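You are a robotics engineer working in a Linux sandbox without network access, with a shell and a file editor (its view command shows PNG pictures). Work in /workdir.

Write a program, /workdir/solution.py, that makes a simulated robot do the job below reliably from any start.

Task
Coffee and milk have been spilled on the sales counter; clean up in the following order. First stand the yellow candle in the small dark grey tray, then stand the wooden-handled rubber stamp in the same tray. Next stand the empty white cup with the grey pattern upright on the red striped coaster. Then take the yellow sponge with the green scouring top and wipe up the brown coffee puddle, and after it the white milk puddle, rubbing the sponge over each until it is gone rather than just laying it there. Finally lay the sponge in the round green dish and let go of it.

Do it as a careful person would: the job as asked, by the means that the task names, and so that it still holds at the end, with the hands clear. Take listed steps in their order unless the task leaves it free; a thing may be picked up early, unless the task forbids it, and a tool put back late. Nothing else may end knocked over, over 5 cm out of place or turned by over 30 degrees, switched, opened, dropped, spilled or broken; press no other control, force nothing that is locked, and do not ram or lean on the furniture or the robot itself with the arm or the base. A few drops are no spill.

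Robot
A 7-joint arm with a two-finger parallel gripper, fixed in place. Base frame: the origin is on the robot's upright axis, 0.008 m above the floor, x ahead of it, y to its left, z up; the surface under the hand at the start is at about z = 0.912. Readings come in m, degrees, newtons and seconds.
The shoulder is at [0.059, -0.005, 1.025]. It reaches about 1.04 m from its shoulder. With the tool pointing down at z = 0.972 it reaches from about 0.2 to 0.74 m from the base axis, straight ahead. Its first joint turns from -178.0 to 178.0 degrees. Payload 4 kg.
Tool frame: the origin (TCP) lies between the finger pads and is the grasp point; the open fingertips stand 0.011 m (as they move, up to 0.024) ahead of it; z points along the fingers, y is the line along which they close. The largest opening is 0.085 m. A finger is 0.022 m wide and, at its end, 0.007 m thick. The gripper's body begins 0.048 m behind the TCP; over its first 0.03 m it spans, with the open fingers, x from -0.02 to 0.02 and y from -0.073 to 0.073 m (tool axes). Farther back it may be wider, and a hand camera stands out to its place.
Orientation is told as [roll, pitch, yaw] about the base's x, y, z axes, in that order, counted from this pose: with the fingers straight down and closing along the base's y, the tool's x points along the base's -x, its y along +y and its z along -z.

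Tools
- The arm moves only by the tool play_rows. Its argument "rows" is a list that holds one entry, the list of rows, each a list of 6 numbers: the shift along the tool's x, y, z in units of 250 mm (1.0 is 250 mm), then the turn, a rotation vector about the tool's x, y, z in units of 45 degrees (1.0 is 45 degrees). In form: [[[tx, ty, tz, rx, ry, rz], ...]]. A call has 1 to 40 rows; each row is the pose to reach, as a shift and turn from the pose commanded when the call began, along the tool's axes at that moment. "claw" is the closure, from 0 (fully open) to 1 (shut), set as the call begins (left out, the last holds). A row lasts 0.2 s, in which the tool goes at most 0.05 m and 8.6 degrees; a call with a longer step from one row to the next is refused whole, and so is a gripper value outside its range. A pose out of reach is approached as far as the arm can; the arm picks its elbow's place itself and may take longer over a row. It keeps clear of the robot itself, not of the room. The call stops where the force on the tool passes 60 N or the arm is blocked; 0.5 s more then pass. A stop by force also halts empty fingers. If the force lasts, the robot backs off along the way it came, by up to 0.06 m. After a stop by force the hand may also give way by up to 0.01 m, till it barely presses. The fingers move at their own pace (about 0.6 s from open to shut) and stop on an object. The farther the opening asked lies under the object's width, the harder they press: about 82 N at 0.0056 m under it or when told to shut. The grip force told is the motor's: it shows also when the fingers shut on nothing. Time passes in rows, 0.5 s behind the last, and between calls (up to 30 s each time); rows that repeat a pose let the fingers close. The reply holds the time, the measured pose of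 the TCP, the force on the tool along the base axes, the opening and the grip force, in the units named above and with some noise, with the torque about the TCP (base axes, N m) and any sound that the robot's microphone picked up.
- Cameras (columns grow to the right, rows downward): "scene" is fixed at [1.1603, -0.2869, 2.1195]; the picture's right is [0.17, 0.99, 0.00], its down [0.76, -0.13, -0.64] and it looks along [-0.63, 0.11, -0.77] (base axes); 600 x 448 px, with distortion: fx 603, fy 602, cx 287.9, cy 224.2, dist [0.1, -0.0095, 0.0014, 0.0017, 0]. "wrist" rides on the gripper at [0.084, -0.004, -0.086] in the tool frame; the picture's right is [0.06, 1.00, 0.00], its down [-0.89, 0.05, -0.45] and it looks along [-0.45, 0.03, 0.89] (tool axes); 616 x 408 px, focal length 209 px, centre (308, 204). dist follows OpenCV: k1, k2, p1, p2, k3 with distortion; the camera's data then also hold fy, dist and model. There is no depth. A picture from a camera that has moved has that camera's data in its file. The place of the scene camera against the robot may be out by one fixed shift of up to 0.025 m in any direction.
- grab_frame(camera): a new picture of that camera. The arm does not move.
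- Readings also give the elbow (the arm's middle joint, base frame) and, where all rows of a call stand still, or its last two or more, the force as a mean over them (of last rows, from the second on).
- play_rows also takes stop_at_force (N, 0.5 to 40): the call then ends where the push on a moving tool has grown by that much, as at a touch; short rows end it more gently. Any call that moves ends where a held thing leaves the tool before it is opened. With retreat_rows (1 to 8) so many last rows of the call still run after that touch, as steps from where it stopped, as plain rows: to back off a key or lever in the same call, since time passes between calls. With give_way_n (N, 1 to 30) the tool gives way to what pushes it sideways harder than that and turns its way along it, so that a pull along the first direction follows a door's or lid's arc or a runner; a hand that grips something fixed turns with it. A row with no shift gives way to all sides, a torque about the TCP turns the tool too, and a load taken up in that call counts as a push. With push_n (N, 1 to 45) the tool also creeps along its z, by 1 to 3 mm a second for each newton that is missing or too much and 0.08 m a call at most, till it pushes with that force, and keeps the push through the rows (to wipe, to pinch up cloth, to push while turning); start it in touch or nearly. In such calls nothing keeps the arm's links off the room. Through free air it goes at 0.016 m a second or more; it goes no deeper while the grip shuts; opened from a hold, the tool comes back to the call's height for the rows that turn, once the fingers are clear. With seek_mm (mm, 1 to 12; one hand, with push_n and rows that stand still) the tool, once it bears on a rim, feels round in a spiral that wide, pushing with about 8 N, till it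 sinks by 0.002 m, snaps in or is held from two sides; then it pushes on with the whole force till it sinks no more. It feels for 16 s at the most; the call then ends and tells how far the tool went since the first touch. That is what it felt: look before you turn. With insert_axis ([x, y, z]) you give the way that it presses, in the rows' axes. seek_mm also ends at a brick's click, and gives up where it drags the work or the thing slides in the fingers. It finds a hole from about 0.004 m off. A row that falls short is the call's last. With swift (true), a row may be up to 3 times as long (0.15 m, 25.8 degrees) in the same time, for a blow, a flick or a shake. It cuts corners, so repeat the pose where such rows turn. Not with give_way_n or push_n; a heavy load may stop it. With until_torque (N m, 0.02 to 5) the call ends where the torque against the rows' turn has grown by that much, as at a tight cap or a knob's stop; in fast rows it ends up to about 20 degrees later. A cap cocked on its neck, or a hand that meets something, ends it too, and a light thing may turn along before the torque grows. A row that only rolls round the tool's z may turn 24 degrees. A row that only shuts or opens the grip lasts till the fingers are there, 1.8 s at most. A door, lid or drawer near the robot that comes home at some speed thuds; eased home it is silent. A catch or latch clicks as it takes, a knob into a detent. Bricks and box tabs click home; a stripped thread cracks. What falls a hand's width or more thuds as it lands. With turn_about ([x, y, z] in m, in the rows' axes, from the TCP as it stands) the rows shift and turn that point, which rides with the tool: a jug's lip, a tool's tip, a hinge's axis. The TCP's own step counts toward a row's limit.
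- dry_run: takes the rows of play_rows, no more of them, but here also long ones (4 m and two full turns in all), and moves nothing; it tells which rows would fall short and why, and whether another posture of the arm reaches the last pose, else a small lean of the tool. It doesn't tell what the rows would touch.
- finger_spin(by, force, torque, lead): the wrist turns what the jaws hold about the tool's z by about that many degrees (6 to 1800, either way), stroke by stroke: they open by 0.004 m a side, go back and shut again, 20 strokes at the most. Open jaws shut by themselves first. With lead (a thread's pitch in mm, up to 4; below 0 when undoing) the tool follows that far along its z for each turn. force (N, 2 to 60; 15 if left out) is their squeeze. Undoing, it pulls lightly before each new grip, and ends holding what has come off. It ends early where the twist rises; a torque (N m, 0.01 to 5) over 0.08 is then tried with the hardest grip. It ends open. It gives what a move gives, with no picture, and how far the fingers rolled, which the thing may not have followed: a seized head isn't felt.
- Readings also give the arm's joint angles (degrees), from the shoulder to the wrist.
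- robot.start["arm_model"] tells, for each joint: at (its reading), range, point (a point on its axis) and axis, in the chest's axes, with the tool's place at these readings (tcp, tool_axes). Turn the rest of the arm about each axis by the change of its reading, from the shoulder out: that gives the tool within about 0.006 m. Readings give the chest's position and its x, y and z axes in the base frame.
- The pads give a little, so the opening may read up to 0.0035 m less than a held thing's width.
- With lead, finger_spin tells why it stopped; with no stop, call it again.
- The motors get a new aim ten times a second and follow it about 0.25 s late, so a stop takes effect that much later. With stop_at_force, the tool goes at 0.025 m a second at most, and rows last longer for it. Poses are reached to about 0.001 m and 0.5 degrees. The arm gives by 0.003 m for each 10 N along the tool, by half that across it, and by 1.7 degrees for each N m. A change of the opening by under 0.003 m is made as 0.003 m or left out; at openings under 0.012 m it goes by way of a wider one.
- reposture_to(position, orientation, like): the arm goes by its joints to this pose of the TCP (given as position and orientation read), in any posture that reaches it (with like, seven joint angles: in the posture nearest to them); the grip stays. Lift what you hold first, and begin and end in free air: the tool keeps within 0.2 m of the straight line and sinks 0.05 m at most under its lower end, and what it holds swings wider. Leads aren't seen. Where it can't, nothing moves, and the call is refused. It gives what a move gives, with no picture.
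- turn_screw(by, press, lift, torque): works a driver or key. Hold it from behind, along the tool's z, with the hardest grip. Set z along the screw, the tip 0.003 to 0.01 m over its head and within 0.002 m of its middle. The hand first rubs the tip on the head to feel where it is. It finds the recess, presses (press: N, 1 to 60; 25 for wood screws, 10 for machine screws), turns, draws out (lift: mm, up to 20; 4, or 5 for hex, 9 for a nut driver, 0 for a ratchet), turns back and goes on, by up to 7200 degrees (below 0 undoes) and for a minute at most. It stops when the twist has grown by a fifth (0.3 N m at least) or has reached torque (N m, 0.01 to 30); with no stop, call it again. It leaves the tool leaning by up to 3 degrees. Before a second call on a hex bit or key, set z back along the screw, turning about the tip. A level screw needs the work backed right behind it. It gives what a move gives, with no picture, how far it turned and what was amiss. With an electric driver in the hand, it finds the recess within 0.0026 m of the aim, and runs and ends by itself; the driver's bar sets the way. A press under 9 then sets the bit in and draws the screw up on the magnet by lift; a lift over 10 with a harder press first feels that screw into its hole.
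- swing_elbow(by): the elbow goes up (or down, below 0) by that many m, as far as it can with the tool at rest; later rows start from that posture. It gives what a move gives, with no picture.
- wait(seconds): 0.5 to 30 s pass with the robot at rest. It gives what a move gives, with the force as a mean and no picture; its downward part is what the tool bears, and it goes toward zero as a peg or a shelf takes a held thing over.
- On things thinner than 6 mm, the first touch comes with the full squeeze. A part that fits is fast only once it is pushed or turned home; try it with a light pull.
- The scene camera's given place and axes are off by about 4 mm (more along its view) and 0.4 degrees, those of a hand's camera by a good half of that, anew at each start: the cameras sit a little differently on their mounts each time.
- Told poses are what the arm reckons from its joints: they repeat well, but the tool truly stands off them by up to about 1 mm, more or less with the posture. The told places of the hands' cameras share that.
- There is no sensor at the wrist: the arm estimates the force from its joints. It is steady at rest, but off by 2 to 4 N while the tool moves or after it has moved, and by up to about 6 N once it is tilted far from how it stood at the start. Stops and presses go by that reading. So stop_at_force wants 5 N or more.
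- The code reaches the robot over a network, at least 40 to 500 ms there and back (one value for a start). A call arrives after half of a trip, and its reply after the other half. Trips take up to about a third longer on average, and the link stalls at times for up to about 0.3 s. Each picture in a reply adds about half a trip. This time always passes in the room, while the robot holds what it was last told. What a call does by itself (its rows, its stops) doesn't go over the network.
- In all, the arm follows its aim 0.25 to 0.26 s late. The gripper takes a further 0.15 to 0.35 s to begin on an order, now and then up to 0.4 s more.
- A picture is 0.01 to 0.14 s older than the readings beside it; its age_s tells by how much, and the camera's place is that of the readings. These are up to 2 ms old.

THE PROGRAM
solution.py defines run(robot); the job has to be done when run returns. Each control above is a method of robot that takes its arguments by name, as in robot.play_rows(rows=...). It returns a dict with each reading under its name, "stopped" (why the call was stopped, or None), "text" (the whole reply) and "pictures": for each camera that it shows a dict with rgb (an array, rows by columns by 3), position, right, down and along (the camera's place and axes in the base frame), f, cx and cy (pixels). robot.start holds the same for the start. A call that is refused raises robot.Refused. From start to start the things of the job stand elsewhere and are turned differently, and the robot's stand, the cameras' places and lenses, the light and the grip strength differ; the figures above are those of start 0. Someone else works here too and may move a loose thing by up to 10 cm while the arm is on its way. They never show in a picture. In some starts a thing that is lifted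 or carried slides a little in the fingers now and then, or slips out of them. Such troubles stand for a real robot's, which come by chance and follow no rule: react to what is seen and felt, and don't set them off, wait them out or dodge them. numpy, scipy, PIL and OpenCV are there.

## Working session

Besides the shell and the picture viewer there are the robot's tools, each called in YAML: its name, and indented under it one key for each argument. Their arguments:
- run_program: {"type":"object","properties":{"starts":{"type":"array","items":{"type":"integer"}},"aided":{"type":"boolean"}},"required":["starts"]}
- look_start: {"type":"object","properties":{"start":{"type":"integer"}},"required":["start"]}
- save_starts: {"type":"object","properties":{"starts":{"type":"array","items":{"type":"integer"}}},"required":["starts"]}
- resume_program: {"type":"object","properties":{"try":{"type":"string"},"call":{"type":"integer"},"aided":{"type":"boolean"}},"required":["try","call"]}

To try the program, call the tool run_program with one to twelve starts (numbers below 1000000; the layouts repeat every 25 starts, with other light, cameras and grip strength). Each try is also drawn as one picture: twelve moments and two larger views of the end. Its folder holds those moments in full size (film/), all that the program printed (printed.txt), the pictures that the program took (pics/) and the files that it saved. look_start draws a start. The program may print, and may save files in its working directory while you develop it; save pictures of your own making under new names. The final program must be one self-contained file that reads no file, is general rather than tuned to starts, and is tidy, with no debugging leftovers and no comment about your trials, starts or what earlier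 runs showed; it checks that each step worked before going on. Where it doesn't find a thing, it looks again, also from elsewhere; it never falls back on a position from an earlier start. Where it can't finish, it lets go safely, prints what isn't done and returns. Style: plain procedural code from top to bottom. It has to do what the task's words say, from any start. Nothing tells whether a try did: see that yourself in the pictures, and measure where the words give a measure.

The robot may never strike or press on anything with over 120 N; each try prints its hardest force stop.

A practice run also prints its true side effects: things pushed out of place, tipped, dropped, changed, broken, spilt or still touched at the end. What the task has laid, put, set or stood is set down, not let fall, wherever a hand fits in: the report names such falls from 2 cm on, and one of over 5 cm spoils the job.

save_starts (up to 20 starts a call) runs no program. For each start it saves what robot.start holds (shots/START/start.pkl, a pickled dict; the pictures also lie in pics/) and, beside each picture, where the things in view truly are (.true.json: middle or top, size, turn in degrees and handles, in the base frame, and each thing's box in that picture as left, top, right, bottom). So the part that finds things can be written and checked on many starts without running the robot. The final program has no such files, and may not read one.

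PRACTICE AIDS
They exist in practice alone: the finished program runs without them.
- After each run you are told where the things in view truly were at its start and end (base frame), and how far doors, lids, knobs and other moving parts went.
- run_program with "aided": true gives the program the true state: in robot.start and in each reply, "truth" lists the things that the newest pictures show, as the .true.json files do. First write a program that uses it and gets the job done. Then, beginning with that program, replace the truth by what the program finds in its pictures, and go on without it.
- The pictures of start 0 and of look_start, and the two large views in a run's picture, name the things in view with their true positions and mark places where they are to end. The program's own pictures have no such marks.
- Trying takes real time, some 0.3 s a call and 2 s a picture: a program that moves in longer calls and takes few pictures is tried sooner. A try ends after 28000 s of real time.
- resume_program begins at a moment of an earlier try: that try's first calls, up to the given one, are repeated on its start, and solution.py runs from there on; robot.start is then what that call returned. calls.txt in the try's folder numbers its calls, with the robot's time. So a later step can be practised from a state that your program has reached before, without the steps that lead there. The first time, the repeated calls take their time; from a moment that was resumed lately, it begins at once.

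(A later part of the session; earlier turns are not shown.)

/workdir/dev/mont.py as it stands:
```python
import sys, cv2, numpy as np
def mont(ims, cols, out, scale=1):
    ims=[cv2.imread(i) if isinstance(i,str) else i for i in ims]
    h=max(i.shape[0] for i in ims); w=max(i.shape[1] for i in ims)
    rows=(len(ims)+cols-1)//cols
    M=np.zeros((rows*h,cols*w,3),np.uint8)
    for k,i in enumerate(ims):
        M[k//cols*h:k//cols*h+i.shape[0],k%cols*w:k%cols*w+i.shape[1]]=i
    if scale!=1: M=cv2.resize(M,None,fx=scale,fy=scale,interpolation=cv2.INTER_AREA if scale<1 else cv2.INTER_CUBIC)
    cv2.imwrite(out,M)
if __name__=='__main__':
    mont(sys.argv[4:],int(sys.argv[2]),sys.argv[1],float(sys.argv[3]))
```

run_program:
  starts: [0,1,2,5,13,17,18,21,23,24]
  aided: true

```text
start 0: the program ran to its end; ended at 70 s after 42 calls; force stops 0; side effects: counter sponge was laid on the spill, not wiped over it; picture: runs/006_start0/film.png
truly, at the start (base frame, m): beeswax candle middle [-0.011, -0.56, 0.957], turned 170.0 degrees; jewellery tray middle [0.076, -0.614, 0.919], turned -115.0 degrees; rubber stamp middle [0.176, -0.433, 0.951], turned -62.0 degrees; white dye cup middle [0.557, -0.108, 0.95], turned 135.0 degrees; felted coaster middle [0.597, 0.233, 0.915], turned 134.0 degrees; sponge middle [0.433, -0.098, 0.928]; glazed dish middle [0.525, 0.062, 0.927], turned 123.0 degrees; cash register zero key middle [0.474, -0.264, 1.035], slid to -0.0 (shut 0.0, open 0.006); cash register two key middle [0.503, -0.288, 1.035], slid to -0.0 (shut 0.0, open 0.006); cash register one key middle [0.529, -0.257, 1.035], slid to -0.0 (shut 0.0, open 0.006); cash register three key middle [0.478, -0.319, 1.035], slid to -0.0 (shut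 0.0, open 0.006); cash register open key middle [0.415, -0.357, 1.035], slid to -0.0 (shut 0.0, open 0.006); cash register five key middle [0.533, -0.312, 1.035], slid to -0.0 (shut 0.0, open 0.006); cash register four key middle [0.558, -0.282, 1.035], slid to -0.0 (shut 0.0, open 0.006); cash register six key middle [0.507, -0.343, 1.035], slid to -0.0 (shut 0.0, open 0.006); cash register void key middle [0.453, -0.389, 1.035], slid to -0.0 (shut 0.0, open 0.006)
truly, at the end (base frame, m): beeswax candle middle [-0.011, -0.56, 0.957], turned 170.0 degrees; jewellery tray middle [0.076, -0.614, 0.919], turned -115.0 degrees; rubber stamp middle [0.176, -0.433, 0.951], turned -62.0 degrees; white dye cup middle [0.557, -0.108, 0.95], turned 135.0 degrees; felted coaster middle [0.597, 0.233, 0.915], turned 134.0 degrees; sponge middle [0.433, -0.098, 0.928]; glazed dish middle [0.525, 0.062, 0.927], turned 123.0 degrees; price scanner middle [0.233, -0.7, 0.962], turned -130.0 degrees; cash register cash key middle [0.373, -0.407, 1.035], slid to -0.0 (shut 0.0, open 0.006); cash register card key middle [0.412, -0.439, 1.035], slid to -0.0 (shut 0.0, open 0.006); gift voucher middle [-0.116, -0.729, 0.917], turned -134.0 degrees; cash register open key middle [0.415, -0.357, 1.035], slid to -0.0 (shut 0.0, open 0.006); cash register void key middle [0.453, -0.389, 1.035], slid to -0.0 (shut 0.0, open 0.006); payment tray middle [-0.151, -0.771, 0.919], turned -130.0 degrees; cash register add key middle [0.491, -0.421, 1.035], slid to -0.0 (shut 0.0, open 0.006)
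truly, parts that move: cash register zero key slides from 0 (shut) to 6 (open) mm: -0 at the start, -0 to -0 on the way, -0 at the end; cash register two key slides from 0 (shut) to 6 (open) mm: -0 at the start, -0 to -0 on the way, -0 at the end; cash register one key slides from 0 (shut) to 6 (open) mm: -0 at the start, -0 to -0 on the way, -0 at the end; cash register three key slides from 0 (shut) to 6 (open) mm: -0 at the start, -0 to -0 on the way, -0 at the end; cash register open key slides from 0 (shut) to 6 (open) mm: -0 at the start, -0 to -0 on the way, -0 at the end; cash register five key slides from 0 (shut) to 6 (open) mm: -0 at the start, -0 to -0 on the way, -0 at the end; cash register four key slides from 0 (shut) to 6 (open) mm: -0 at the start, -0 to -0 on the way, -0 at the end; cash register six key slides from 0 (shut) to 6 (open) mm: -0 at the start, -0 to -0 on the way, -0 at the end

start 1: the program ran to its end; ended at 50 s after 42 calls; force stops 0; side effects: counter sponge was laid on the spill, not wiped over it; picture: runs/006_start1/film.png
truly, at the start (base frame, m): beeswax candle middle [0.572, -0.231, 0.97], turned -50.0 degrees; jewellery tray middle [0.424, -0.416, 0.933], turned 44.0 degrees; rubber stamp middle [0.76, -0.268, 0.964], turned -159.0 degrees; white dye cup middle [0.613, 0.23, 0.963], turned -157.0 degrees; felted coaster middle [0.479, 0.522, 0.928], turned -166.0 degrees; sponge middle [0.495, 0.141, 0.941]; glazed dish middle [0.428, 0.337, 0.94], turned -156.0 degrees; cash register cash key middle [0.638, -0.1, 1.049], slid to -0.0 (shut 0.0, open 0.006); cash register open key middle [0.639, -0.035, 1.049], slid to -0.0 (shut 0.0, open 0.006); cash register card key middle [0.688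, -0.1, 1.049], slid to -0.0 (shut 0.0, open 0.006); cash register void key middle [0.689, -0.035, 1.049], slid to -0.0 (shut 0.0, open 0.006); cash register three key middle [0.663, 0.035, 1.049], slid to -0.0 (shut 0.0, open 0.006); cash register zero key middle [0.626, 0.075, 1.049], slid to -0.0 (shut 0.0, open 0.006); cash register add key middle [0.739, -0.036, 1.049], slid to -0.0 (shut 0.0, open 0.006); cash drawer middle [0.681, 0.005, 0.961], slid to 0.0 (shut 0.0, open 0.2); cash register six key middle [0.701, 0.034, 1.049], slid to -0.0 (shut 0.0, open 0.006)
truly, at the end (base frame, m): beeswax candle middle [0.572, -0.231, 0.97], turned -50.0 degrees; jewellery tray middle [0.424, -0.416, 0.933], turned 44.0 degrees; rubber stamp middle [0.76, -0.268, 0.964], turned -159.0 degrees; white dye cup middle [0.613, 0.23, 0.963], turned -157.0 degrees; felted coaster middle [0.479, 0.522, 0.928], turned -166.0 degrees; sponge middle [0.495, 0.141, 0.941]; glazed dish middle [0.428, 0.337, 0.94], turned -156.0 degrees; cash register cash key middle [0.638, -0.1, 1.049], slid to -0.0 (shut 0.0, open 0.006); gift voucher middle [0.461, -0.655, 0.93], turned -95.0 degrees; cash register card key middle [0.688, -0.1, 1.049], slid to -0.0 (shut 0.0, open 0.006); cash register open key middle [0.639, -0.035, 1.049], slid to -0.0 (shut 0.0, open 0.006); price scanner middle [0.714, -0.416, 0.975], turned -91.0 degrees
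truly, parts that move: cash register cash key slides from 0 (shut) to 6 (open) mm: -0 at the start, -0 to -0 on the way, -0 at the end; cash register open key slides from 0 (shut) to 6 (open) mm: -0 at the start, -0 to -0 on the way, -0 at the end; cash register card key slides from 0 (shut) to 6 (open) mm: -0 at the start, -0 to -0 on the way, -0 at the end; cash register void key slides from 0 (shut) to 6 (open) mm: -0 at the start, -0 to -0 on the way, -0 at the end; cash register three key slides from 0 (shut) to 6 (open) mm: -0 at the start, -0 to -0 on the way, -0 at the end; cash register zero key slides from 0 (shut) to 6 (open) mm: -0 at the start, -0 to -0 on the way, -0 at the end; cash register add key slides from 0 (shut) to 6 (open) mm: -0 at the start, -0 to -0 on the way, -0 at the end; cash drawer slides from 0 (shut) to 200 (open) mm: 0 at the start, 0 to 0 on the way, 0 at the end

start 2: the program ran to its end; ended at 67 s after 42 calls; force stops 0; side effects: counter sponge was laid on the spill, not wiped over it; picture: runs/006_start2/film.png
truly, at the start (base frame, m): beeswax candle middle [0.137, -0.378, 0.971], turned 101.0 degrees; jewellery tray middle [0.081, -0.602, 0.935], turned 131.0 degrees; rubber stamp middle [0.321, -0.582, 0.965], turned 165.0 degrees; white dye cup middle [0.654, -0.156, 0.964], turned 60.0 degrees; felted coaster middle [0.696, 0.085, 0.929], turned 128.0 degrees; sponge middle [0.439, -0.141, 0.942]; glazed dish middle [0.569, -0.02, 0.941], turned 29.0 degrees; cash register zero key middle [0.515, -0.338, 1.05], slid to -0.0 (shut 0.0, open 0.006); cash register one key middle [0.57, -0.338, 1.05], slid to -0.0 (shut 0.0, open 0.006); cash register two key middle [0.542, -0.366, 1.05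], slid to -0.0 (shut 0.0, open 0.006); cash register three key middle [0.513, -0.394, 1.05], slid to -0.0 (shut 0.0, open 0.006); cash register open key middle [0.447, -0.425, 1.05], slid to -0.0 (shut 0.0, open 0.006); cash register four key middle [0.597, -0.365, 1.05], slid to -0.0 (shut 0.0, open 0.006); cash register five key middle [0.569, -0.393, 1.05], slid to -0.0 (shut 0.0, open 0.006); cash register six key middle [0.54, -0.421, 1.05], slid to -0.0 (shut 0.0, open 0.006); cash register void key middle [0.482, -0.461, 1.05], slid to -0.0 (shut 0.0, open 0.006)
truly, at the end (base frame, m): beeswax candle middle [0.137, -0.378, 0.971], turned 101.0 degrees; jewellery tray middle [0.081, -0.602, 0.935], turned 131.0 degrees; rubber stamp middle [0.321, -0.582, 0.965], turned 165.0 degrees; white dye cup middle [0.654, -0.156, 0.964], turned 60.0 degrees; felted coaster middle [0.696, 0.085, 0.929], turned 128.0 degrees; sponge middle [0.439, -0.141, 0.942]; glazed dish middle [0.569, -0.02, 0.941], turned 29.0 degrees; cash register cash key middle [0.4, -0.471, 1.05], slid to -0.0 (shut 0.0, open 0.006); price scanner middle [0.231, -0.748, 0.976], turned -136.0 degrees; cash register card key middle [0.435, -0.507, 1.05], slid to -0.0 (shut 0.0, open 0.006); gift voucher middle [-0.113, -0.734, 0.932], turned -140.0 degrees; cash register open key middle [0.447, -0.425, 1.05], slid to -0.0 (shut 0.0, open 0.006); cash register void key middle [0.482, -0.461, 1.05], slid to -0.0 (shut 0.0, open 0.006); payment tray middle [-0.159, -0.779, 0.935], turned -136.0 degrees
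truly, parts that move: cash register zero key slides from 0 (shut) to 6 (open) mm: -0 at the start, -0 to -0 on the way, -0 at the end; cash register one key slides from 0 (shut) to 6 (open) mm: -0 at the start, -0 to -0 on the way, -0 at the end; cash register two key slides from 0 (shut) to 6 (open) mm: -0 at the start, -0 to -0 on the way, -0 at the end; cash register three key slides from 0 (shut) to 6 (open) mm: -0 at the start, -0 to -0 on the way, -0 at the end; cash register open key slides from 0 (shut) to 6 (open) mm: -0 at the start, -0 to -0 on the way, -0 at the end; cash register four key slides from 0 (shut) to 6 (open) mm: -0 at the start, -0 to -0 on the way, -0 at the end; cash register five key slides from 0 (shut) to 6 (open) mm: -0 at the start, -0 to -0 on the way, -0 at the end; cash register six key slides from 0 (shut) to 6 (open) mm: -0 at the start, -0 to -0 on the way, -0 at the end

start 5: the program ran to its end; ended at 51 s after 42 calls; force stops 0; side effects: counter sponge was laid on the spill, not wiped over it; picture: runs/006_start5/film.png
truly, at the start (base frame, m): beeswax candle middle [0.605, -0.247, 0.962], turned -114.0 degrees; jewellery tray middle [0.583, -0.465, 0.925], turned 86.0 degrees; rubber stamp middle [0.717, -0.268, 0.956], turned 178.0 degrees; white dye cup middle [0.703, 0.234, 0.955], turned 99.0 degrees; felted coaster middle [0.484, 0.486, 0.92], turned -179.0 degrees; sponge middle [0.551, 0.098, 0.934]; glazed dish middle [0.513, 0.328, 0.932], turned 168.0 degrees; cash register zero key middle [0.693, 0.058, 1.041], slid to -0.0 (shut 0.0, open 0.006); cash register open key middle [0.714, -0.051, 1.041], slid to -0.0 (shut 0.0, open 0.006); cash register two key middle [0.731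, 0.06, 1.041], slid to -0.0 (shut 0.0, open 0.006); cash register three key middle [0.734, 0.02, 1.041], slid to -0.0 (shut 0.0, open 0.006); cash register one key middle [0.729, 0.1, 1.041], slid to -0.0 (shut 0.0, open 0.006); cash register cash key middle [0.718, -0.116, 1.041], slid to -0.0 (shut 0.0, open 0.006); cash register void key middle [0.764, -0.048, 1.041], slid to -0.0 (shut 0.0, open 0.006); cash register five key middle [0.769, 0.062, 1.041], slid to -0.0 (shut 0.0, open 0.006); cash register six key middle [0.772, 0.023, 1.041], slid to -0.0 (shut 0.0, open 0.006)
truly, at the end (base frame, m): beeswax candle middle [0.605, -0.247, 0.962], turned -114.0 degrees; jewellery tray middle [0.583, -0.465, 0.925], turned 86.0 degrees; rubber stamp middle [0.717, -0.268, 0.956], turned 178.0 degrees; white dye cup middle [0.703, 0.234, 0.955], turned 99.0 degrees; felted coaster middle [0.484, 0.486, 0.92], turned -179.0 degrees; sponge middle [0.551, 0.098, 0.934]; glazed dish middle [0.513, 0.328, 0.932], turned 168.0 degrees; spare till roll middle [0.597, 0.575, 0.942], turned 133.0 degrees; spare till roll middle [0.491, 0.651, 0.942], turned 157.0 degrees; receipt printer lid middle [0.824, 0.356, 1.027], turned to -0.0 degrees (shut 0.0, open 95.0); soap bar middle [0.557, 0.769, 0.93], turned 132.0 degrees
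truly, parts that move: cash register zero key slides from 0 (shut) to 6 (open) mm: -0 at the start, -0 to -0 on the way, -0 at the end; cash register open key slides from 0 (shut) to 6 (open) mm: -0 at the start, -0 to -0 on the way, -0 at the end; cash register two key slides from 0 (shut) to 6 (open) mm: -0 at the start, -0 to -0 on the way, -0 at the end; cash register three key slides from 0 (shut) to 6 (open) mm: -0 at the start, -0 to -0 on the way, -0 at the end; cash register one key slides from 0 (shut) to 6 (open) mm: -0 at the start, -0 to -0 on the way, -0 at the end; cash register cash key slides from 0 (shut) to 6 (open) mm: -0 at the start, -0 to -0 on the way, -0 at the end; cash register void key slides from 0 (shut) to 6 (open) mm: -0 at the start, -0 to -0 on the way, -0 at the end; cash register five key slides from 0 (shut) to 6 (open) mm: -0 at the start, -0 to -0 on the way, -0 at the end

start 13: the program ran to its end; ended at 59 s after 42 calls; force stops 0; side effects: counter sponge was laid on the spill, not wiped over it; picture: runs/006_start13/film.png
truly, at the start (base frame, m): beeswax candle middle [0.374, -0.258, 0.955], turned -58.0 degrees; jewellery tray middle [0.492, -0.495, 0.919], turned -96.0 degrees; rubber stamp middle [0.378, -0.418, 0.949], turned 120.0 degrees; white dye cup middle [0.584, 0.172, 0.948], turned 159.0 degrees; felted coaster middle [0.509, 0.483, 0.913], turned 180.0 degrees; sponge middle [0.429, 0.11, 0.926]; glazed dish middle [0.476, 0.306, 0.925], turned 173.0 degrees; cash register zero key middle [0.613, 0.014, 1.034], slid to -0.0 (shut 0.0, open 0.006); cash register one key middle [0.655, 0.05, 1.034], slid to -0.0 (shut 0.0, open 0.006); cash register two key middle [0.651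, 0.01, 1.034], slid to -0.0 (shut 0.0, open 0.006); cash register three key middle [0.646, -0.029, 1.034], slid to -0.0 (shut 0.0, open 0.006); cash register four key middle [0.693, 0.046, 1.034], slid to -0.0 (shut 0.0, open 0.006); cash register open key middle [0.615, -0.097, 1.034], slid to -0.0 (shut 0.0, open 0.006); cash register five key middle [0.688, 0.006, 1.034], slid to -0.0 (shut 0.0, open 0.006); cash register six key middle [0.684, -0.033, 1.034], slid to -0.0 (shut 0.0, open 0.006); cash register seven key middle [0.73, 0.042, 1.034], slid to -0.0 (shut 0.0, open 0.006)
truly, at the end (base frame, m): beeswax candle middle [0.374, -0.258, 0.955], turned -58.0 degrees; jewellery tray middle [0.492, -0.495, 0.919], turned -96.0 degrees; rubber stamp middle [0.378, -0.418, 0.949], turned 120.0 degrees; white dye cup middle [0.584, 0.172, 0.948], turned 159.0 degrees; felted coaster middle [0.509, 0.483, 0.913], turned 180.0 degrees; sponge middle [0.429, 0.11, 0.926]; glazed dish middle [0.476, 0.306, 0.925], turned 173.0 degrees; spare till roll middle [0.604, 0.569, 0.935], turned -166.0 degrees; spare till roll middle [0.527, 0.636, 0.935], turned 160.0 degrees; receipt printer lid middle [0.791, 0.287, 1.02], turned to -0.0 degrees (shut 0.0, open 95.0); soap bar middle [0.579, 0.731, 0.923], turned -131.0 degrees; receipt printer middle [0.766, 0.29, 0.96], turned -96.0 degrees; cash register one key middle [0.655, 0.05, 1.034], slid to -0.0 (shut 0.0, open 0.006); cash register zero key middle [0.613, 0.014, 1.034], slid to -0.0 (shut 0.0, open 0.006)
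truly, parts that move: cash register zero key slides from 0 (shut) to 6 (open) mm: -0 at the start, -0 to -0 on the way, -0 at the end; cash register one key slides from 0 (shut) to 6 (open) mm: -0 at the start, -0 to -0 on the way, -0 at the end; cash register two key slides from 0 (shut) to 6 (open) mm: -0 at the start, -0 to -0 on the way, -0 at the end; cash register three key slides from 0 (shut) to 6 (open) mm: -0 at the start, -0 to -0 on the way, -0 at the end; cash register four key slides from 0 (shut) to 6 (open) mm: -0 at the start, -0 to -0 on the way, -0 at the end; cash register open key slides from 0 (shut) to 6 (open) mm: -0 at the start, -0 to -0 on the way, -0 at the end; cash register five key slides from 0 (shut) to 6 (open) mm: -0 at the start, -0 to -0 on the way, -0 at the end; cash register six key slides from 0 (shut) to 6 (open) mm: -0 at the start, -0 to -0 on the way, -0 at the end

start 17: the program ran to its end; ended at 65 s after 42 calls; force stops 0; side effects: counter sponge was laid on the spill, not wiped over it; picture: runs/006_start17/film.png
truly, at the start (base frame, m): beeswax candle middle [0.619, -0.235, 0.972], turned 111.0 degrees; jewellery tray middle [0.719, -0.213, 0.934], turned -70.0 degrees; rubber stamp middle [0.637, -0.064, 0.966], turned -35.0 degrees; white dye cup middle [0.342, 0.364, 0.964], turned -121.0 degrees; felted coaster middle [0.046, 0.449, 0.93], turned -127.0 degrees; sponge middle [0.25, 0.197, 0.943]; glazed dish middle [0.174, 0.351, 0.942], turned -139.0 degrees; cash register zero key middle [0.461, 0.238, 1.05], slid to -0.0 (shut 0.0, open 0.006); cash register open key middle [0.543, 0.163, 1.05], slid to -0.0 (shut 0.0, open 0.006); cash register three key middle [0.516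, 0.232, 1.05], slid to -0.0 (shut 0.0, open 0.006); cash register two key middle [0.491, 0.263, 1.05], slid to -0.0 (shut 0.0, open 0.006); cash register one key middle [0.465, 0.293, 1.05], slid to -0.0 (shut 0.0, open 0.006); cash register cash key middle [0.584, 0.113, 1.05], slid to -0.0 (shut 0.0, open 0.006); cash register void key middle [0.581, 0.195, 1.05], slid to -0.0 (shut 0.0, open 0.006); cash register six key middle [0.545, 0.256, 1.05], slid to -0.0 (shut 0.0, open 0.006); cash register five key middle [0.52, 0.287, 1.05], slid to -0.0 (shut 0.0, open 0.006)
truly, at the end (base frame, m): beeswax candle middle [0.619, -0.235, 0.972], turned 111.0 degrees; jewellery tray middle [0.719, -0.213, 0.934], turned -70.0 degrees; rubber stamp middle [0.637, -0.064, 0.966], turned -35.0 degrees; white dye cup middle [0.342, 0.364, 0.964], turned -121.0 degrees; felted coaster middle [0.046, 0.449, 0.93], turned -127.0 degrees; sponge middle [0.25, 0.197, 0.943]; glazed dish middle [0.174, 0.351, 0.942], turned -139.0 degrees; spare till roll middle [0.062, 0.568, 0.952], turned -111.0 degrees; spare till roll middle [-0.075, 0.566, 0.952], turned 173.0 degrees; soap bar middle [-0.105, 0.65, 0.94], turned -159.0 degrees; receipt printer lid middle [0.389, 0.556, 1.036], turned to -0.0 degrees (shut 0.0, open 95.0); cash register one key middle [0.465, 0.293, 1.05], slid to -0.0 (shut 0.0, open 0.006); cash register zero key middle [0.461, 0.238, 1.05], slid to -0.0 (shut 0.0, open 0.006); receipt printer middle [0.37, 0.54, 0.977], turned -50.0 degrees
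truly, parts that move: cash register zero key slides from 0 (shut) to 6 (open) mm: -0 at the start, -0 to -0 on the way, -0 at the end; cash register open key slides from 0 (shut) to 6 (open) mm: -0 at the start, -0 to -0 on the way, -0 at the end; cash register three key slides from 0 (shut) to 6 (open) mm: -0 at the start, -0 to -0 on the way, -0 at the end; cash register two key slides from 0 (shut) to 6 (open) mm: -0 at the start, -0 to -0 on the way, -0 at the end; cash register one key slides from 0 (shut) to 6 (open) mm: -0 at the start, -0 to -0 on the way, -0 at the end; cash register cash key slides from 0 (shut) to 6 (open) mm: -0 at the start, -0 to -0 on the way, -0 at the end; cash register void key slides from 0 (shut) to 6 (open) mm: -0 at the start, -0 to -0 on the way, -0 at the end; cash register six key slides from 0 (shut) to 6 (open) mm: -0 at the start, -0 to -0 on the way, -0 at the end

start 18: the program ran to its end; ended at 54 s after 42 calls; force stops 0; side effects: counter sponge was laid on the spill, not wiped over it; picture: runs/006_start18/film.png
truly, at the start (base frame, m): beeswax candle middle [0.044, -0.447, 0.97], turned 144.0 degrees; jewellery tray middle [0.077, -0.585, 0.933], turned -137.0 degrees; rubber stamp middle [0.106, -0.366, 0.964], turned 155.0 degrees; white dye cup middle [0.586, -0.125, 0.963], turned 141.0 degrees; felted coaster middle [0.688, 0.192, 0.928], turned 55.0 degrees; sponge middle [0.417, -0.09, 0.941]; glazed dish middle [0.576, 0.027, 0.94], turned 123.0 degrees; cash register cash key middle [0.376, -0.405, 1.048], slid to -0.0 (shut 0.0, open 0.006); cash register open key middle [0.422, -0.359, 1.048], slid to -0.0 (shut 0.0, open 0.006); cash register card key middle [0.411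, -0.441, 1.048], slid to -0.0 (shut 0.0, open 0.006); cash register void key middle [0.457, -0.395, 1.048], slid to -0.0 (shut 0.0, open 0.006); cash register three key middle [0.488, -0.327, 1.048], slid to -0.0 (shut 0.0, open 0.006); cash register zero key middle [0.49, -0.272, 1.048], slid to -0.0 (shut 0.0, open 0.006); cash register add key middle [0.492, -0.43, 1.048], slid to -0.0 (shut 0.0, open 0.006); cash register six key middle [0.515, -0.354, 1.048], slid to -0.0 (shut 0.0, open 0.006); cash drawer middle [0.48, -0.361, 0.961], slid to 0.0 (shut 0.0, open 0.2)
truly, at the end (base frame, m): beeswax candle middle [0.044, -0.447, 0.97], turned 144.0 degrees; jewellery tray middle [0.077, -0.585, 0.933], turned -137.0 degrees; rubber stamp middle [0.106, -0.366, 0.964], turned 155.0 degrees; white dye cup middle [0.586, -0.125, 0.963], turned 141.0 degrees; felted coaster middle [0.688, 0.192, 0.928], turned 55.0 degrees; sponge middle [0.417, -0.09, 0.941]; glazed dish middle [0.576, 0.027, 0.94], turned 123.0 degrees; price scanner middle [0.209, -0.684, 0.975], turned -135.0 degrees; cash register cash key middle [0.376, -0.405, 1.048], slid to -0.0 (shut 0.0, open 0.006); cash register card key middle [0.411, -0.441, 1.048], slid to -0.0 (shut 0.0, open 0.006); gift voucher middle [-0.136, -0.674, 0.931], turned -139.0 degrees; cash register open key middle [0.422, -0.359, 1.048], slid to -0.0 (shut 0.0, open 0.006); cash register void key middle [0.457, -0.395, 1.048], slid to -0.0 (shut 0.0, open 0.006); payment tray middle [-0.18, -0.719, 0.933], turned -135.0 degrees; cash register add key middle [0.492, -0.43, 1.048], slid to -0.0 (shut 0.0, open 0.006)
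truly, parts that move: cash register cash key slides from 0 (shut) to 6 (open) mm: -0 at the start, -0 to -0 on the way, -0 at the end; cash register open key slides from 0 (shut) to 6 (open) mm: -0 at the start, -0 to -0 on the way, -0 at the end; cash register card key slides from 0 (shut) to 6 (open) mm: -0 at the start, -0 to -0 on the way, -0 at the end; cash register void key slides from 0 (shut) to 6 (open) mm: -0 at the start, -0 to -0 on the way, -0 at the end; cash register three key slides from 0 (shut) to 6 (open) mm: -0 at the start, -0 to -0 on the way, -0 at the end; cash register zero key slides from 0 (shut) to 6 (open) mm: -0 at the start, -0 to -0 on the way, -0 at the end; cash register add key slides from 0 (shut) to 6 (open) mm: -0 at the start, -0 to -0 on the way, -0 at the end; cash register six key slides from 0 (shut) to 6 (open) mm: -0 at the start, -0 to -0 on the way, -0 at the end

start 21: the program ran to its end; ended at 55 s after 42 calls; force stops 0; side effects: counter sponge was laid on the spill, not wiped over it; picture: runs/006_start21/film.png
truly, at the start (base frame, m): beeswax candle middle [0.351, -0.203, 0.971], turned -13.0 degrees; jewellery tray middle [0.469, -0.321, 0.933], turned -102.0 degrees; rubber stamp middle [0.343, -0.292, 0.965], turned 116.0 degrees; white dye cup middle [0.554, 0.266, 0.963], turned 172.0 degrees; felted coaster middle [0.465, 0.487, 0.929], turned 174.0 degrees; sponge middle [0.41, 0.168, 0.942]; glazed dish middle [0.407, 0.313, 0.941], turned -77.0 degrees; cash register zero key middle [0.576, 0.106, 1.049], slid to -0.0 (shut 0.0, open 0.006); cash register two key middle [0.614, 0.104, 1.049], slid to -0.0 (shut 0.0, open 0.006); cash register three key middle [0.612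, 0.064, 1.049], slid to -0.0 (shut 0.0, open 0.006); cash register open key middle [0.585, -0.005, 1.049], slid to -0.0 (shut 0.0, open 0.006); cash register one key middle [0.616, 0.144, 1.049], slid to -0.0 (shut 0.0, open 0.006); cash register five key middle [0.652, 0.102, 1.049], slid to -0.0 (shut 0.0, open 0.006); cash register six key middle [0.65, 0.062, 1.049], slid to -0.0 (shut 0.0, open 0.006); cash register cash key middle [0.582, -0.07, 1.049], slid to -0.0 (shut 0.0, open 0.006); cash register four key middle [0.654, 0.142, 1.049], slid to -0.0 (shut 0.0, open 0.006)
truly, at the end (base frame, m): beeswax candle middle [0.351, -0.203, 0.971], turned -13.0 degrees; jewellery tray middle [0.469, -0.321, 0.933], turned -102.0 degrees; rubber stamp middle [0.343, -0.292, 0.965], turned 116.0 degrees; white dye cup middle [0.554, 0.266, 0.963], turned 172.0 degrees; felted coaster middle [0.465, 0.487, 0.929], turned 174.0 degrees; sponge middle [0.41, 0.168, 0.942]; glazed dish middle [0.407, 0.313, 0.941], turned -77.0 degrees; spare till roll middle [0.395, 0.659, 0.951], turned -126.0 degrees; spare till roll middle [0.597, 0.617, 0.951], turned 176.0 degrees; cash register one key middle [0.616, 0.144, 1.049], slid to -0.0 (shut 0.0, open 0.006); receipt printer lid middle [0.737, 0.389, 1.035], turned to -0.0 degrees (shut 0.0, open 95.0); cash register zero key middle [0.576, 0.106, 1.049], slid to -0.0 (shut 0.0, open 0.006); cash register four key middle [0.654, 0.142, 1.049], slid to -0.0 (shut 0.0, open 0.006); cash register two key middle [0.614, 0.104, 1.049], slid to -0.0 (shut 0.0, open 0.006); receipt printer middle [0.712, 0.39, 0.976], turned -93.0 degrees; cash register seven key middle [0.692, 0.14, 1.049], slid to -0.0 (shut 0.0, open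 0.006)
truly, parts that move: cash register zero key slides from 0 (shut) to 6 (open) mm: -0 at the start, -0 to -0 on the way, -0 at the end; cash register two key slides from 0 (shut) to 6 (open) mm: -0 at the start, -0 to -0 on the way, -0 at the end; cash register three key slides from 0 (shut) to 6 (open) mm: -0 at the start, -0 to -0 on the way, -0 at the end; cash register open key slides from 0 (shut) to 6 (open) mm: -0 at the start, -0 to -0 on the way, -0 at the end; cash register one key slides from 0 (shut) to 6 (open) mm: -0 at the start, -0 to -0 on the way, -0 at the end; cash register five key slides from 0 (shut) to 6 (open) mm: -0 at the start, -0 to -0 on the way, -0 at the end; cash register six key slides from 0 (shut) to 6 (open) mm: -0 at the start, -0 to -0 on the way, -0 at the end; cash register cash key slides from 0 (shut) to 6 (open) mm: -0 at the start, -0 to -0 on the way, -0 at the end

start 23: the program ran to its end; ended at 64 s after 42 calls; force stops 0; side effects: counter sponge was laid on the spill, not wiped over it; picture: runs/006_start23/film.png
truly, at the start (base frame, m): beeswax candle middle [0.42, -0.279, 0.968], turned 56.0 degrees; jewellery tray middle [0.598, -0.239, 0.931], turned 0.0 degrees; rubber stamp middle [0.368, -0.11, 0.962], turned -94.0 degrees; white dye cup middle [0.624, 0.249, 0.961], turned -13.0 degrees; felted coaster middle [0.468, 0.536, 0.926], turned 83.0 degrees; sponge middle [0.416, 0.173, 0.939]; glazed dish middle [0.435, 0.35, 0.938], turned -15.0 degrees; cash register zero key middle [0.618, 0.082, 1.046], slid to -0.0 (shut 0.0, open 0.006); cash register open key middle [0.626, -0.029, 1.046], slid to -0.0 (shut 0.0, open 0.006); cash register two key middle [0.656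, 0.08, 1.046], slid to -0.0 (shut 0.0, open 0.006); cash register three key middle [0.654, 0.04, 1.046], slid to -0.0 (shut 0.0, open 0.006); cash register one key middle [0.658, 0.12, 1.046], slid to -0.0 (shut 0.0, open 0.006); cash register cash key middle [0.622, -0.094, 1.046], slid to -0.0 (shut 0.0, open 0.006); cash register five key middle [0.694, 0.078, 1.046], slid to -0.0 (shut 0.0, open 0.006); cash register six key middle [0.692, 0.038, 1.046], slid to -0.0 (shut 0.0, open 0.006); cash register void key middle [0.676, -0.031, 1.046], slid to -0.0 (shut 0.0, open 0.006)
truly, at the end (base frame, m): beeswax candle middle [0.42, -0.279, 0.968], turned 56.0 degrees; jewellery tray middle [0.598, -0.239, 0.931], turned 0.0 degrees; rubber stamp middle [0.368, -0.11, 0.962], turned -94.0 degrees; white dye cup middle [0.624, 0.249, 0.961], turned -13.0 degrees; felted coaster middle [0.468, 0.536, 0.926], turned 83.0 degrees; sponge middle [0.416, 0.173, 0.939]; glazed dish middle [0.435, 0.35, 0.938], turned -15.0 degrees; spare till roll middle [0.498, 0.666, 0.948], turned -169.0 degrees; spare till roll middle [0.602, 0.658, 0.948], turned 137.0 degrees; receipt printer lid middle [0.781, 0.363, 1.033], turned to -0.0 degrees (shut 0.0, open 95.0); soap bar middle [0.537, 0.784, 0.936], turned -153.0 degrees; receipt printer middle [0.756, 0.365, 0.973], turned -93.0 degrees; cash register one key middle [0.658, 0.12, 1.046], slid to -0.0 (shut 0.0, open 0.006); cash register zero key middle [0.618, 0.082, 1.046], slid to -0.0 (shut 0.0, open 0.006)
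truly, parts that move: cash register zero key slides from 0 (shut) to 6 (open) mm: -0 at the start, -0 to -0 on the way, -0 at the end; cash register open key slides from 0 (shut) to 6 (open) mm: -0 at the start, -0 to -0 on the way, -0 at the end; cash register two key slides from 0 (shut) to 6 (open) mm: -0 at the start, -0 to -0 on the way, -0 at the end; cash register three key slides from 0 (shut) to 6 (open) mm: -0 at the start, -0 to -0 on the way, -0 at the end; cash register one key slides from 0 (shut) to 6 (open) mm: -0 at the start, -0 to -0 on the way, -0 at the end; cash register cash key slides from 0 (shut) to 6 (open) mm: -0 at the start, -0 to -0 on the way, -0 at the end; cash register five key slides from 0 (shut) to 6 (open) mm: -0 at the start, -0 to -0 on the way, -0 at the end; cash register six key slides from 0 (shut) to 6 (open) mm: -0 at the start, -0 to -0 on the way, -0 at the end

start 24: the program ran to its end; ended at 55 s after 42 calls; force stops 0; side effects: counter sponge was laid on the spill, not wiped over it; picture: runs/006_start24/film.png
truly, at the start (base frame, m): beeswax candle middle [0.288, -0.202, 0.965], turned -78.0 degrees; jewellery tray middle [0.3, -0.375, 0.929], turned 97.0 degrees; rubber stamp middle [0.502, -0.288, 0.959], turned -152.0 degrees; white dye cup middle [0.529, 0.223, 0.958], turned -170.0 degrees; felted coaster middle [0.415, 0.521, 0.923], turned 172.0 degrees; sponge middle [0.376, 0.153, 0.937]; glazed dish middle [0.42, 0.35, 0.936], turned 177.0 degrees; cash register cash key middle [0.55, -0.114, 1.044], slid to -0.0 (shut 0.0, open 0.006); cash register open key middle [0.558, -0.049, 1.044], slid to -0.0 (shut 0.0, open 0.006); cash register card key middle [0.6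, -0.119, 1.044], slid to -0.0 (shut 0.0, open 0.006); cash register void key middle [0.607, -0.055, 1.044], slid to -0.0 (shut 0.0, open 0.006); cash register three key middle [0.589, 0.018, 1.044], slid to -0.0 (shut 0.0, open 0.006); cash register zero key middle [0.556, 0.062, 1.044], slid to -0.0 (shut 0.0, open 0.006); cash register add key middle [0.657, -0.06, 1.044], slid to -0.0 (shut 0.0, open 0.006); cash register six key middle [0.627, 0.014, 1.044], slid to -0.0 (shut 0.0, open 0.006); cash register two key middle [0.594, 0.058, 1.044], slid to -0.0 (shut 0.0, open 0.006)
truly, at the end (base frame, m): beeswax candle middle [0.288, -0.202, 0.965], turned -78.0 degrees; jewellery tray middle [0.3, -0.375, 0.929], turned 97.0 degrees; rubber stamp middle [0.502, -0.288, 0.959], turned -152.0 degrees; white dye cup middle [0.529, 0.223, 0.958], turned -170.0 degrees; felted coaster middle [0.415, 0.521, 0.923], turned 172.0 degrees; sponge middle [0.376, 0.153, 0.937]; glazed dish middle [0.42, 0.35, 0.936], turned 177.0 degrees; cash register cash key middle [0.55, -0.114, 1.044], slid to -0.0 (shut 0.0, open 0.006); cash register card key middle [0.6, -0.119, 1.044], slid to -0.0 (shut 0.0, open 0.006); cash register open key middle [0.558, -0.049, 1.044], slid to -0.0 (shut 0.0, open 0.006); gift voucher middle [0.318, -0.642, 0.926], turned -100.0 degrees; price scanner middle [0.593, -0.435, 0.97], turned -96.0 degrees; cash register void key middle [0.607, -0.055, 1.044], slid to -0.0 (shut 0.0, open 0.006)
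truly, parts that move: cash register cash key slides from 0 (shut) to 6 (open) mm: -0 at the start, -0 to -0 on the way, -0 at the end; cash register open key slides from 0 (shut) to 6 (open) mm: -0 at the start, -0 to -0 on the way, -0 at the end; cash register card key slides from 0 (shut) to 6 (open) mm: -0 at the start, -0 to -0 on the way, -0 at the end; cash register void key slides from 0 (shut) to 6 (open) mm: -0 at the start, -0 to -0 on the way, -0 at the end; cash register three key slides from 0 (shut) to 6 (open) mm: -0 at the start, -0 to -0 on the way, -0 at the end; cash register zero key slides from 0 (shut) to 6 (open) mm: -0 at the start, -0 to -0 on the way, -0 at the end; cash register add key slides from 0 (shut) to 6 (open) mm: -0 at the start, -0 to -0 on the way, -0 at the end; cash register six key slides from 0 (shut) to 6 (open) mm: -0 at the start, -0 to -0 on the way, -0 at the end
```

```bash
cd /workdir; cp solution.py dev/collect.py; cat > dev/common.py <<'E'
import pickle, glob, numpy as np, cv2, sys
sys.path.insert(0,'/workdir'); sys.path.insert(0,'/workdir/dev')
from mont import mont
def load(d):
    L=pickle.load(open(d+'/log.pkl','rb')); T={}
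    for e in L:
        for t in e[1].get('truth',[]): T.setdefault(t['name'],t)
    return [(e[0],e[1]['pictures']['wrist']) for e in L if 'wrist' in e[1]['pictures']], T
RUNS=sorted(glob.glob('/workdir/runs/006_*'),key=lambda s:int(s.split('start')[1]))
def proj(v,P):
    d=np.asarray(P)-v['position']; z=np.maximum(d@v['along'],1e-3)
    return np.stack([v['cx']+v['f']*(d@v['right'])/z, v['cy']+v['f']*(d@v['down'])/z],-1)
NAMES=dict(candle='beeswax candle',tray='jewellery tray',stamp='rubber stamp',cup='white dye cup',coaster='felted coaster',sponge='sponge',dish='glazed dish')
E
cat > dev/t1.py <<'E'
from common import *
import warnings; warnings.simplefilter('ignore')
ims=[]
for d in RUNS:
    V,T=load(d); z=T['glazed dish']['foot_top_z'][0]
    a=np.array(T['cash register zero key']['centre']); b=np.array(T['cash register five key']['centre']); n=(b-a)/np.linalg.norm(b-a); t=np.array([n[1],-n[0],0])
    u,w=np.meshgrid(np.arange(-.62,.78,.0015),np.arange(.25,-.32,-.0015))
    P=a+u[...,None]*t+w[...,None]*n; P[...,2]=z
    St=[]
    for tag,v in V:
        if tag!='survey': continue
        q=proj(v,P).astype(np.float32)
        im=cv2.remap(v['rgb'],q[...,0]-.5,q[...,1]-.5,cv2.INTER_LINEAR).astype(np.float32)
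        im[(q[...,1]>225)|(q[...,1]<1)|(q[...,0]<1)|(q[...,0]>615)]=np.nan
        St.append(im)
    ims.append(np.nan_to_num(np.nanmedian(St,0)).astype(np.uint8)[...,::-1])
    s=np.array(T['sponge']['corners']); print(d[-7:],np.linalg.norm(s[0,:2]-s[1,:2]).round(3),np.linalg.norm(s[2,:2]-s[1,:2]).round(3),round(T['sponge']['top_z']-z,3))
print({k:(t.get('size'),t.get('foot_top_z')) for k,t in T.items() if 'key' not in k})
mont(ims,2,'dev/a.png')
E
python3 dev/t1.py
```

```text
_start0 0.089 0.06 0.032
_start1 0.089 0.06 0.032
_start2 0.09 0.06 0.032
_start5 0.06 0.09 0.032
start13 0.06 0.09 0.032
start17 0.09 0.06 0.031
start18 0.06 0.089 0.032
start21 0.089 0.06 0.031
start23 0.06 0.09 0.032
start24 0.06 0.09 0.032
{'beeswax candle': ([0.056, 0.056, 0.09], [0.92, 1.01]), 'jewellery tray': ([0.213, 0.117, 0.017], [0.92, 0.938]), 'rubber stamp': ([0.062, 0.032, 0.078], [0.92, 0.998]), 'white dye cup': ([0.078, 0.078, 0.075], [0.92, 0.996]), 'felted coaster': ([0.11, 0.11, 0.006], [0.92, 0.926]), 'sponge': (None, None), 'glazed dish': ([0.182, 0.182, 0.03], [0.92, 0.951]), 'gift voucher': ([0.13, 0.065, 0.001], [0.926, 0.926]), 'price scanner': ([0.2, 0.17, 0.1], [0.92, 1.02]), 'spare till roll': ([0.048, 0.048, 0.05], [0.92, 0.97]), 'soap bar': ([0.075, 0.05, 0.026], [0.92, 0.946]), 'receipt printer lid': (None, None), 'receipt printer': ([0.13, 0.21, 0.1], [0.92, 1.02]), 'cash drawer': (None, None)}
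```

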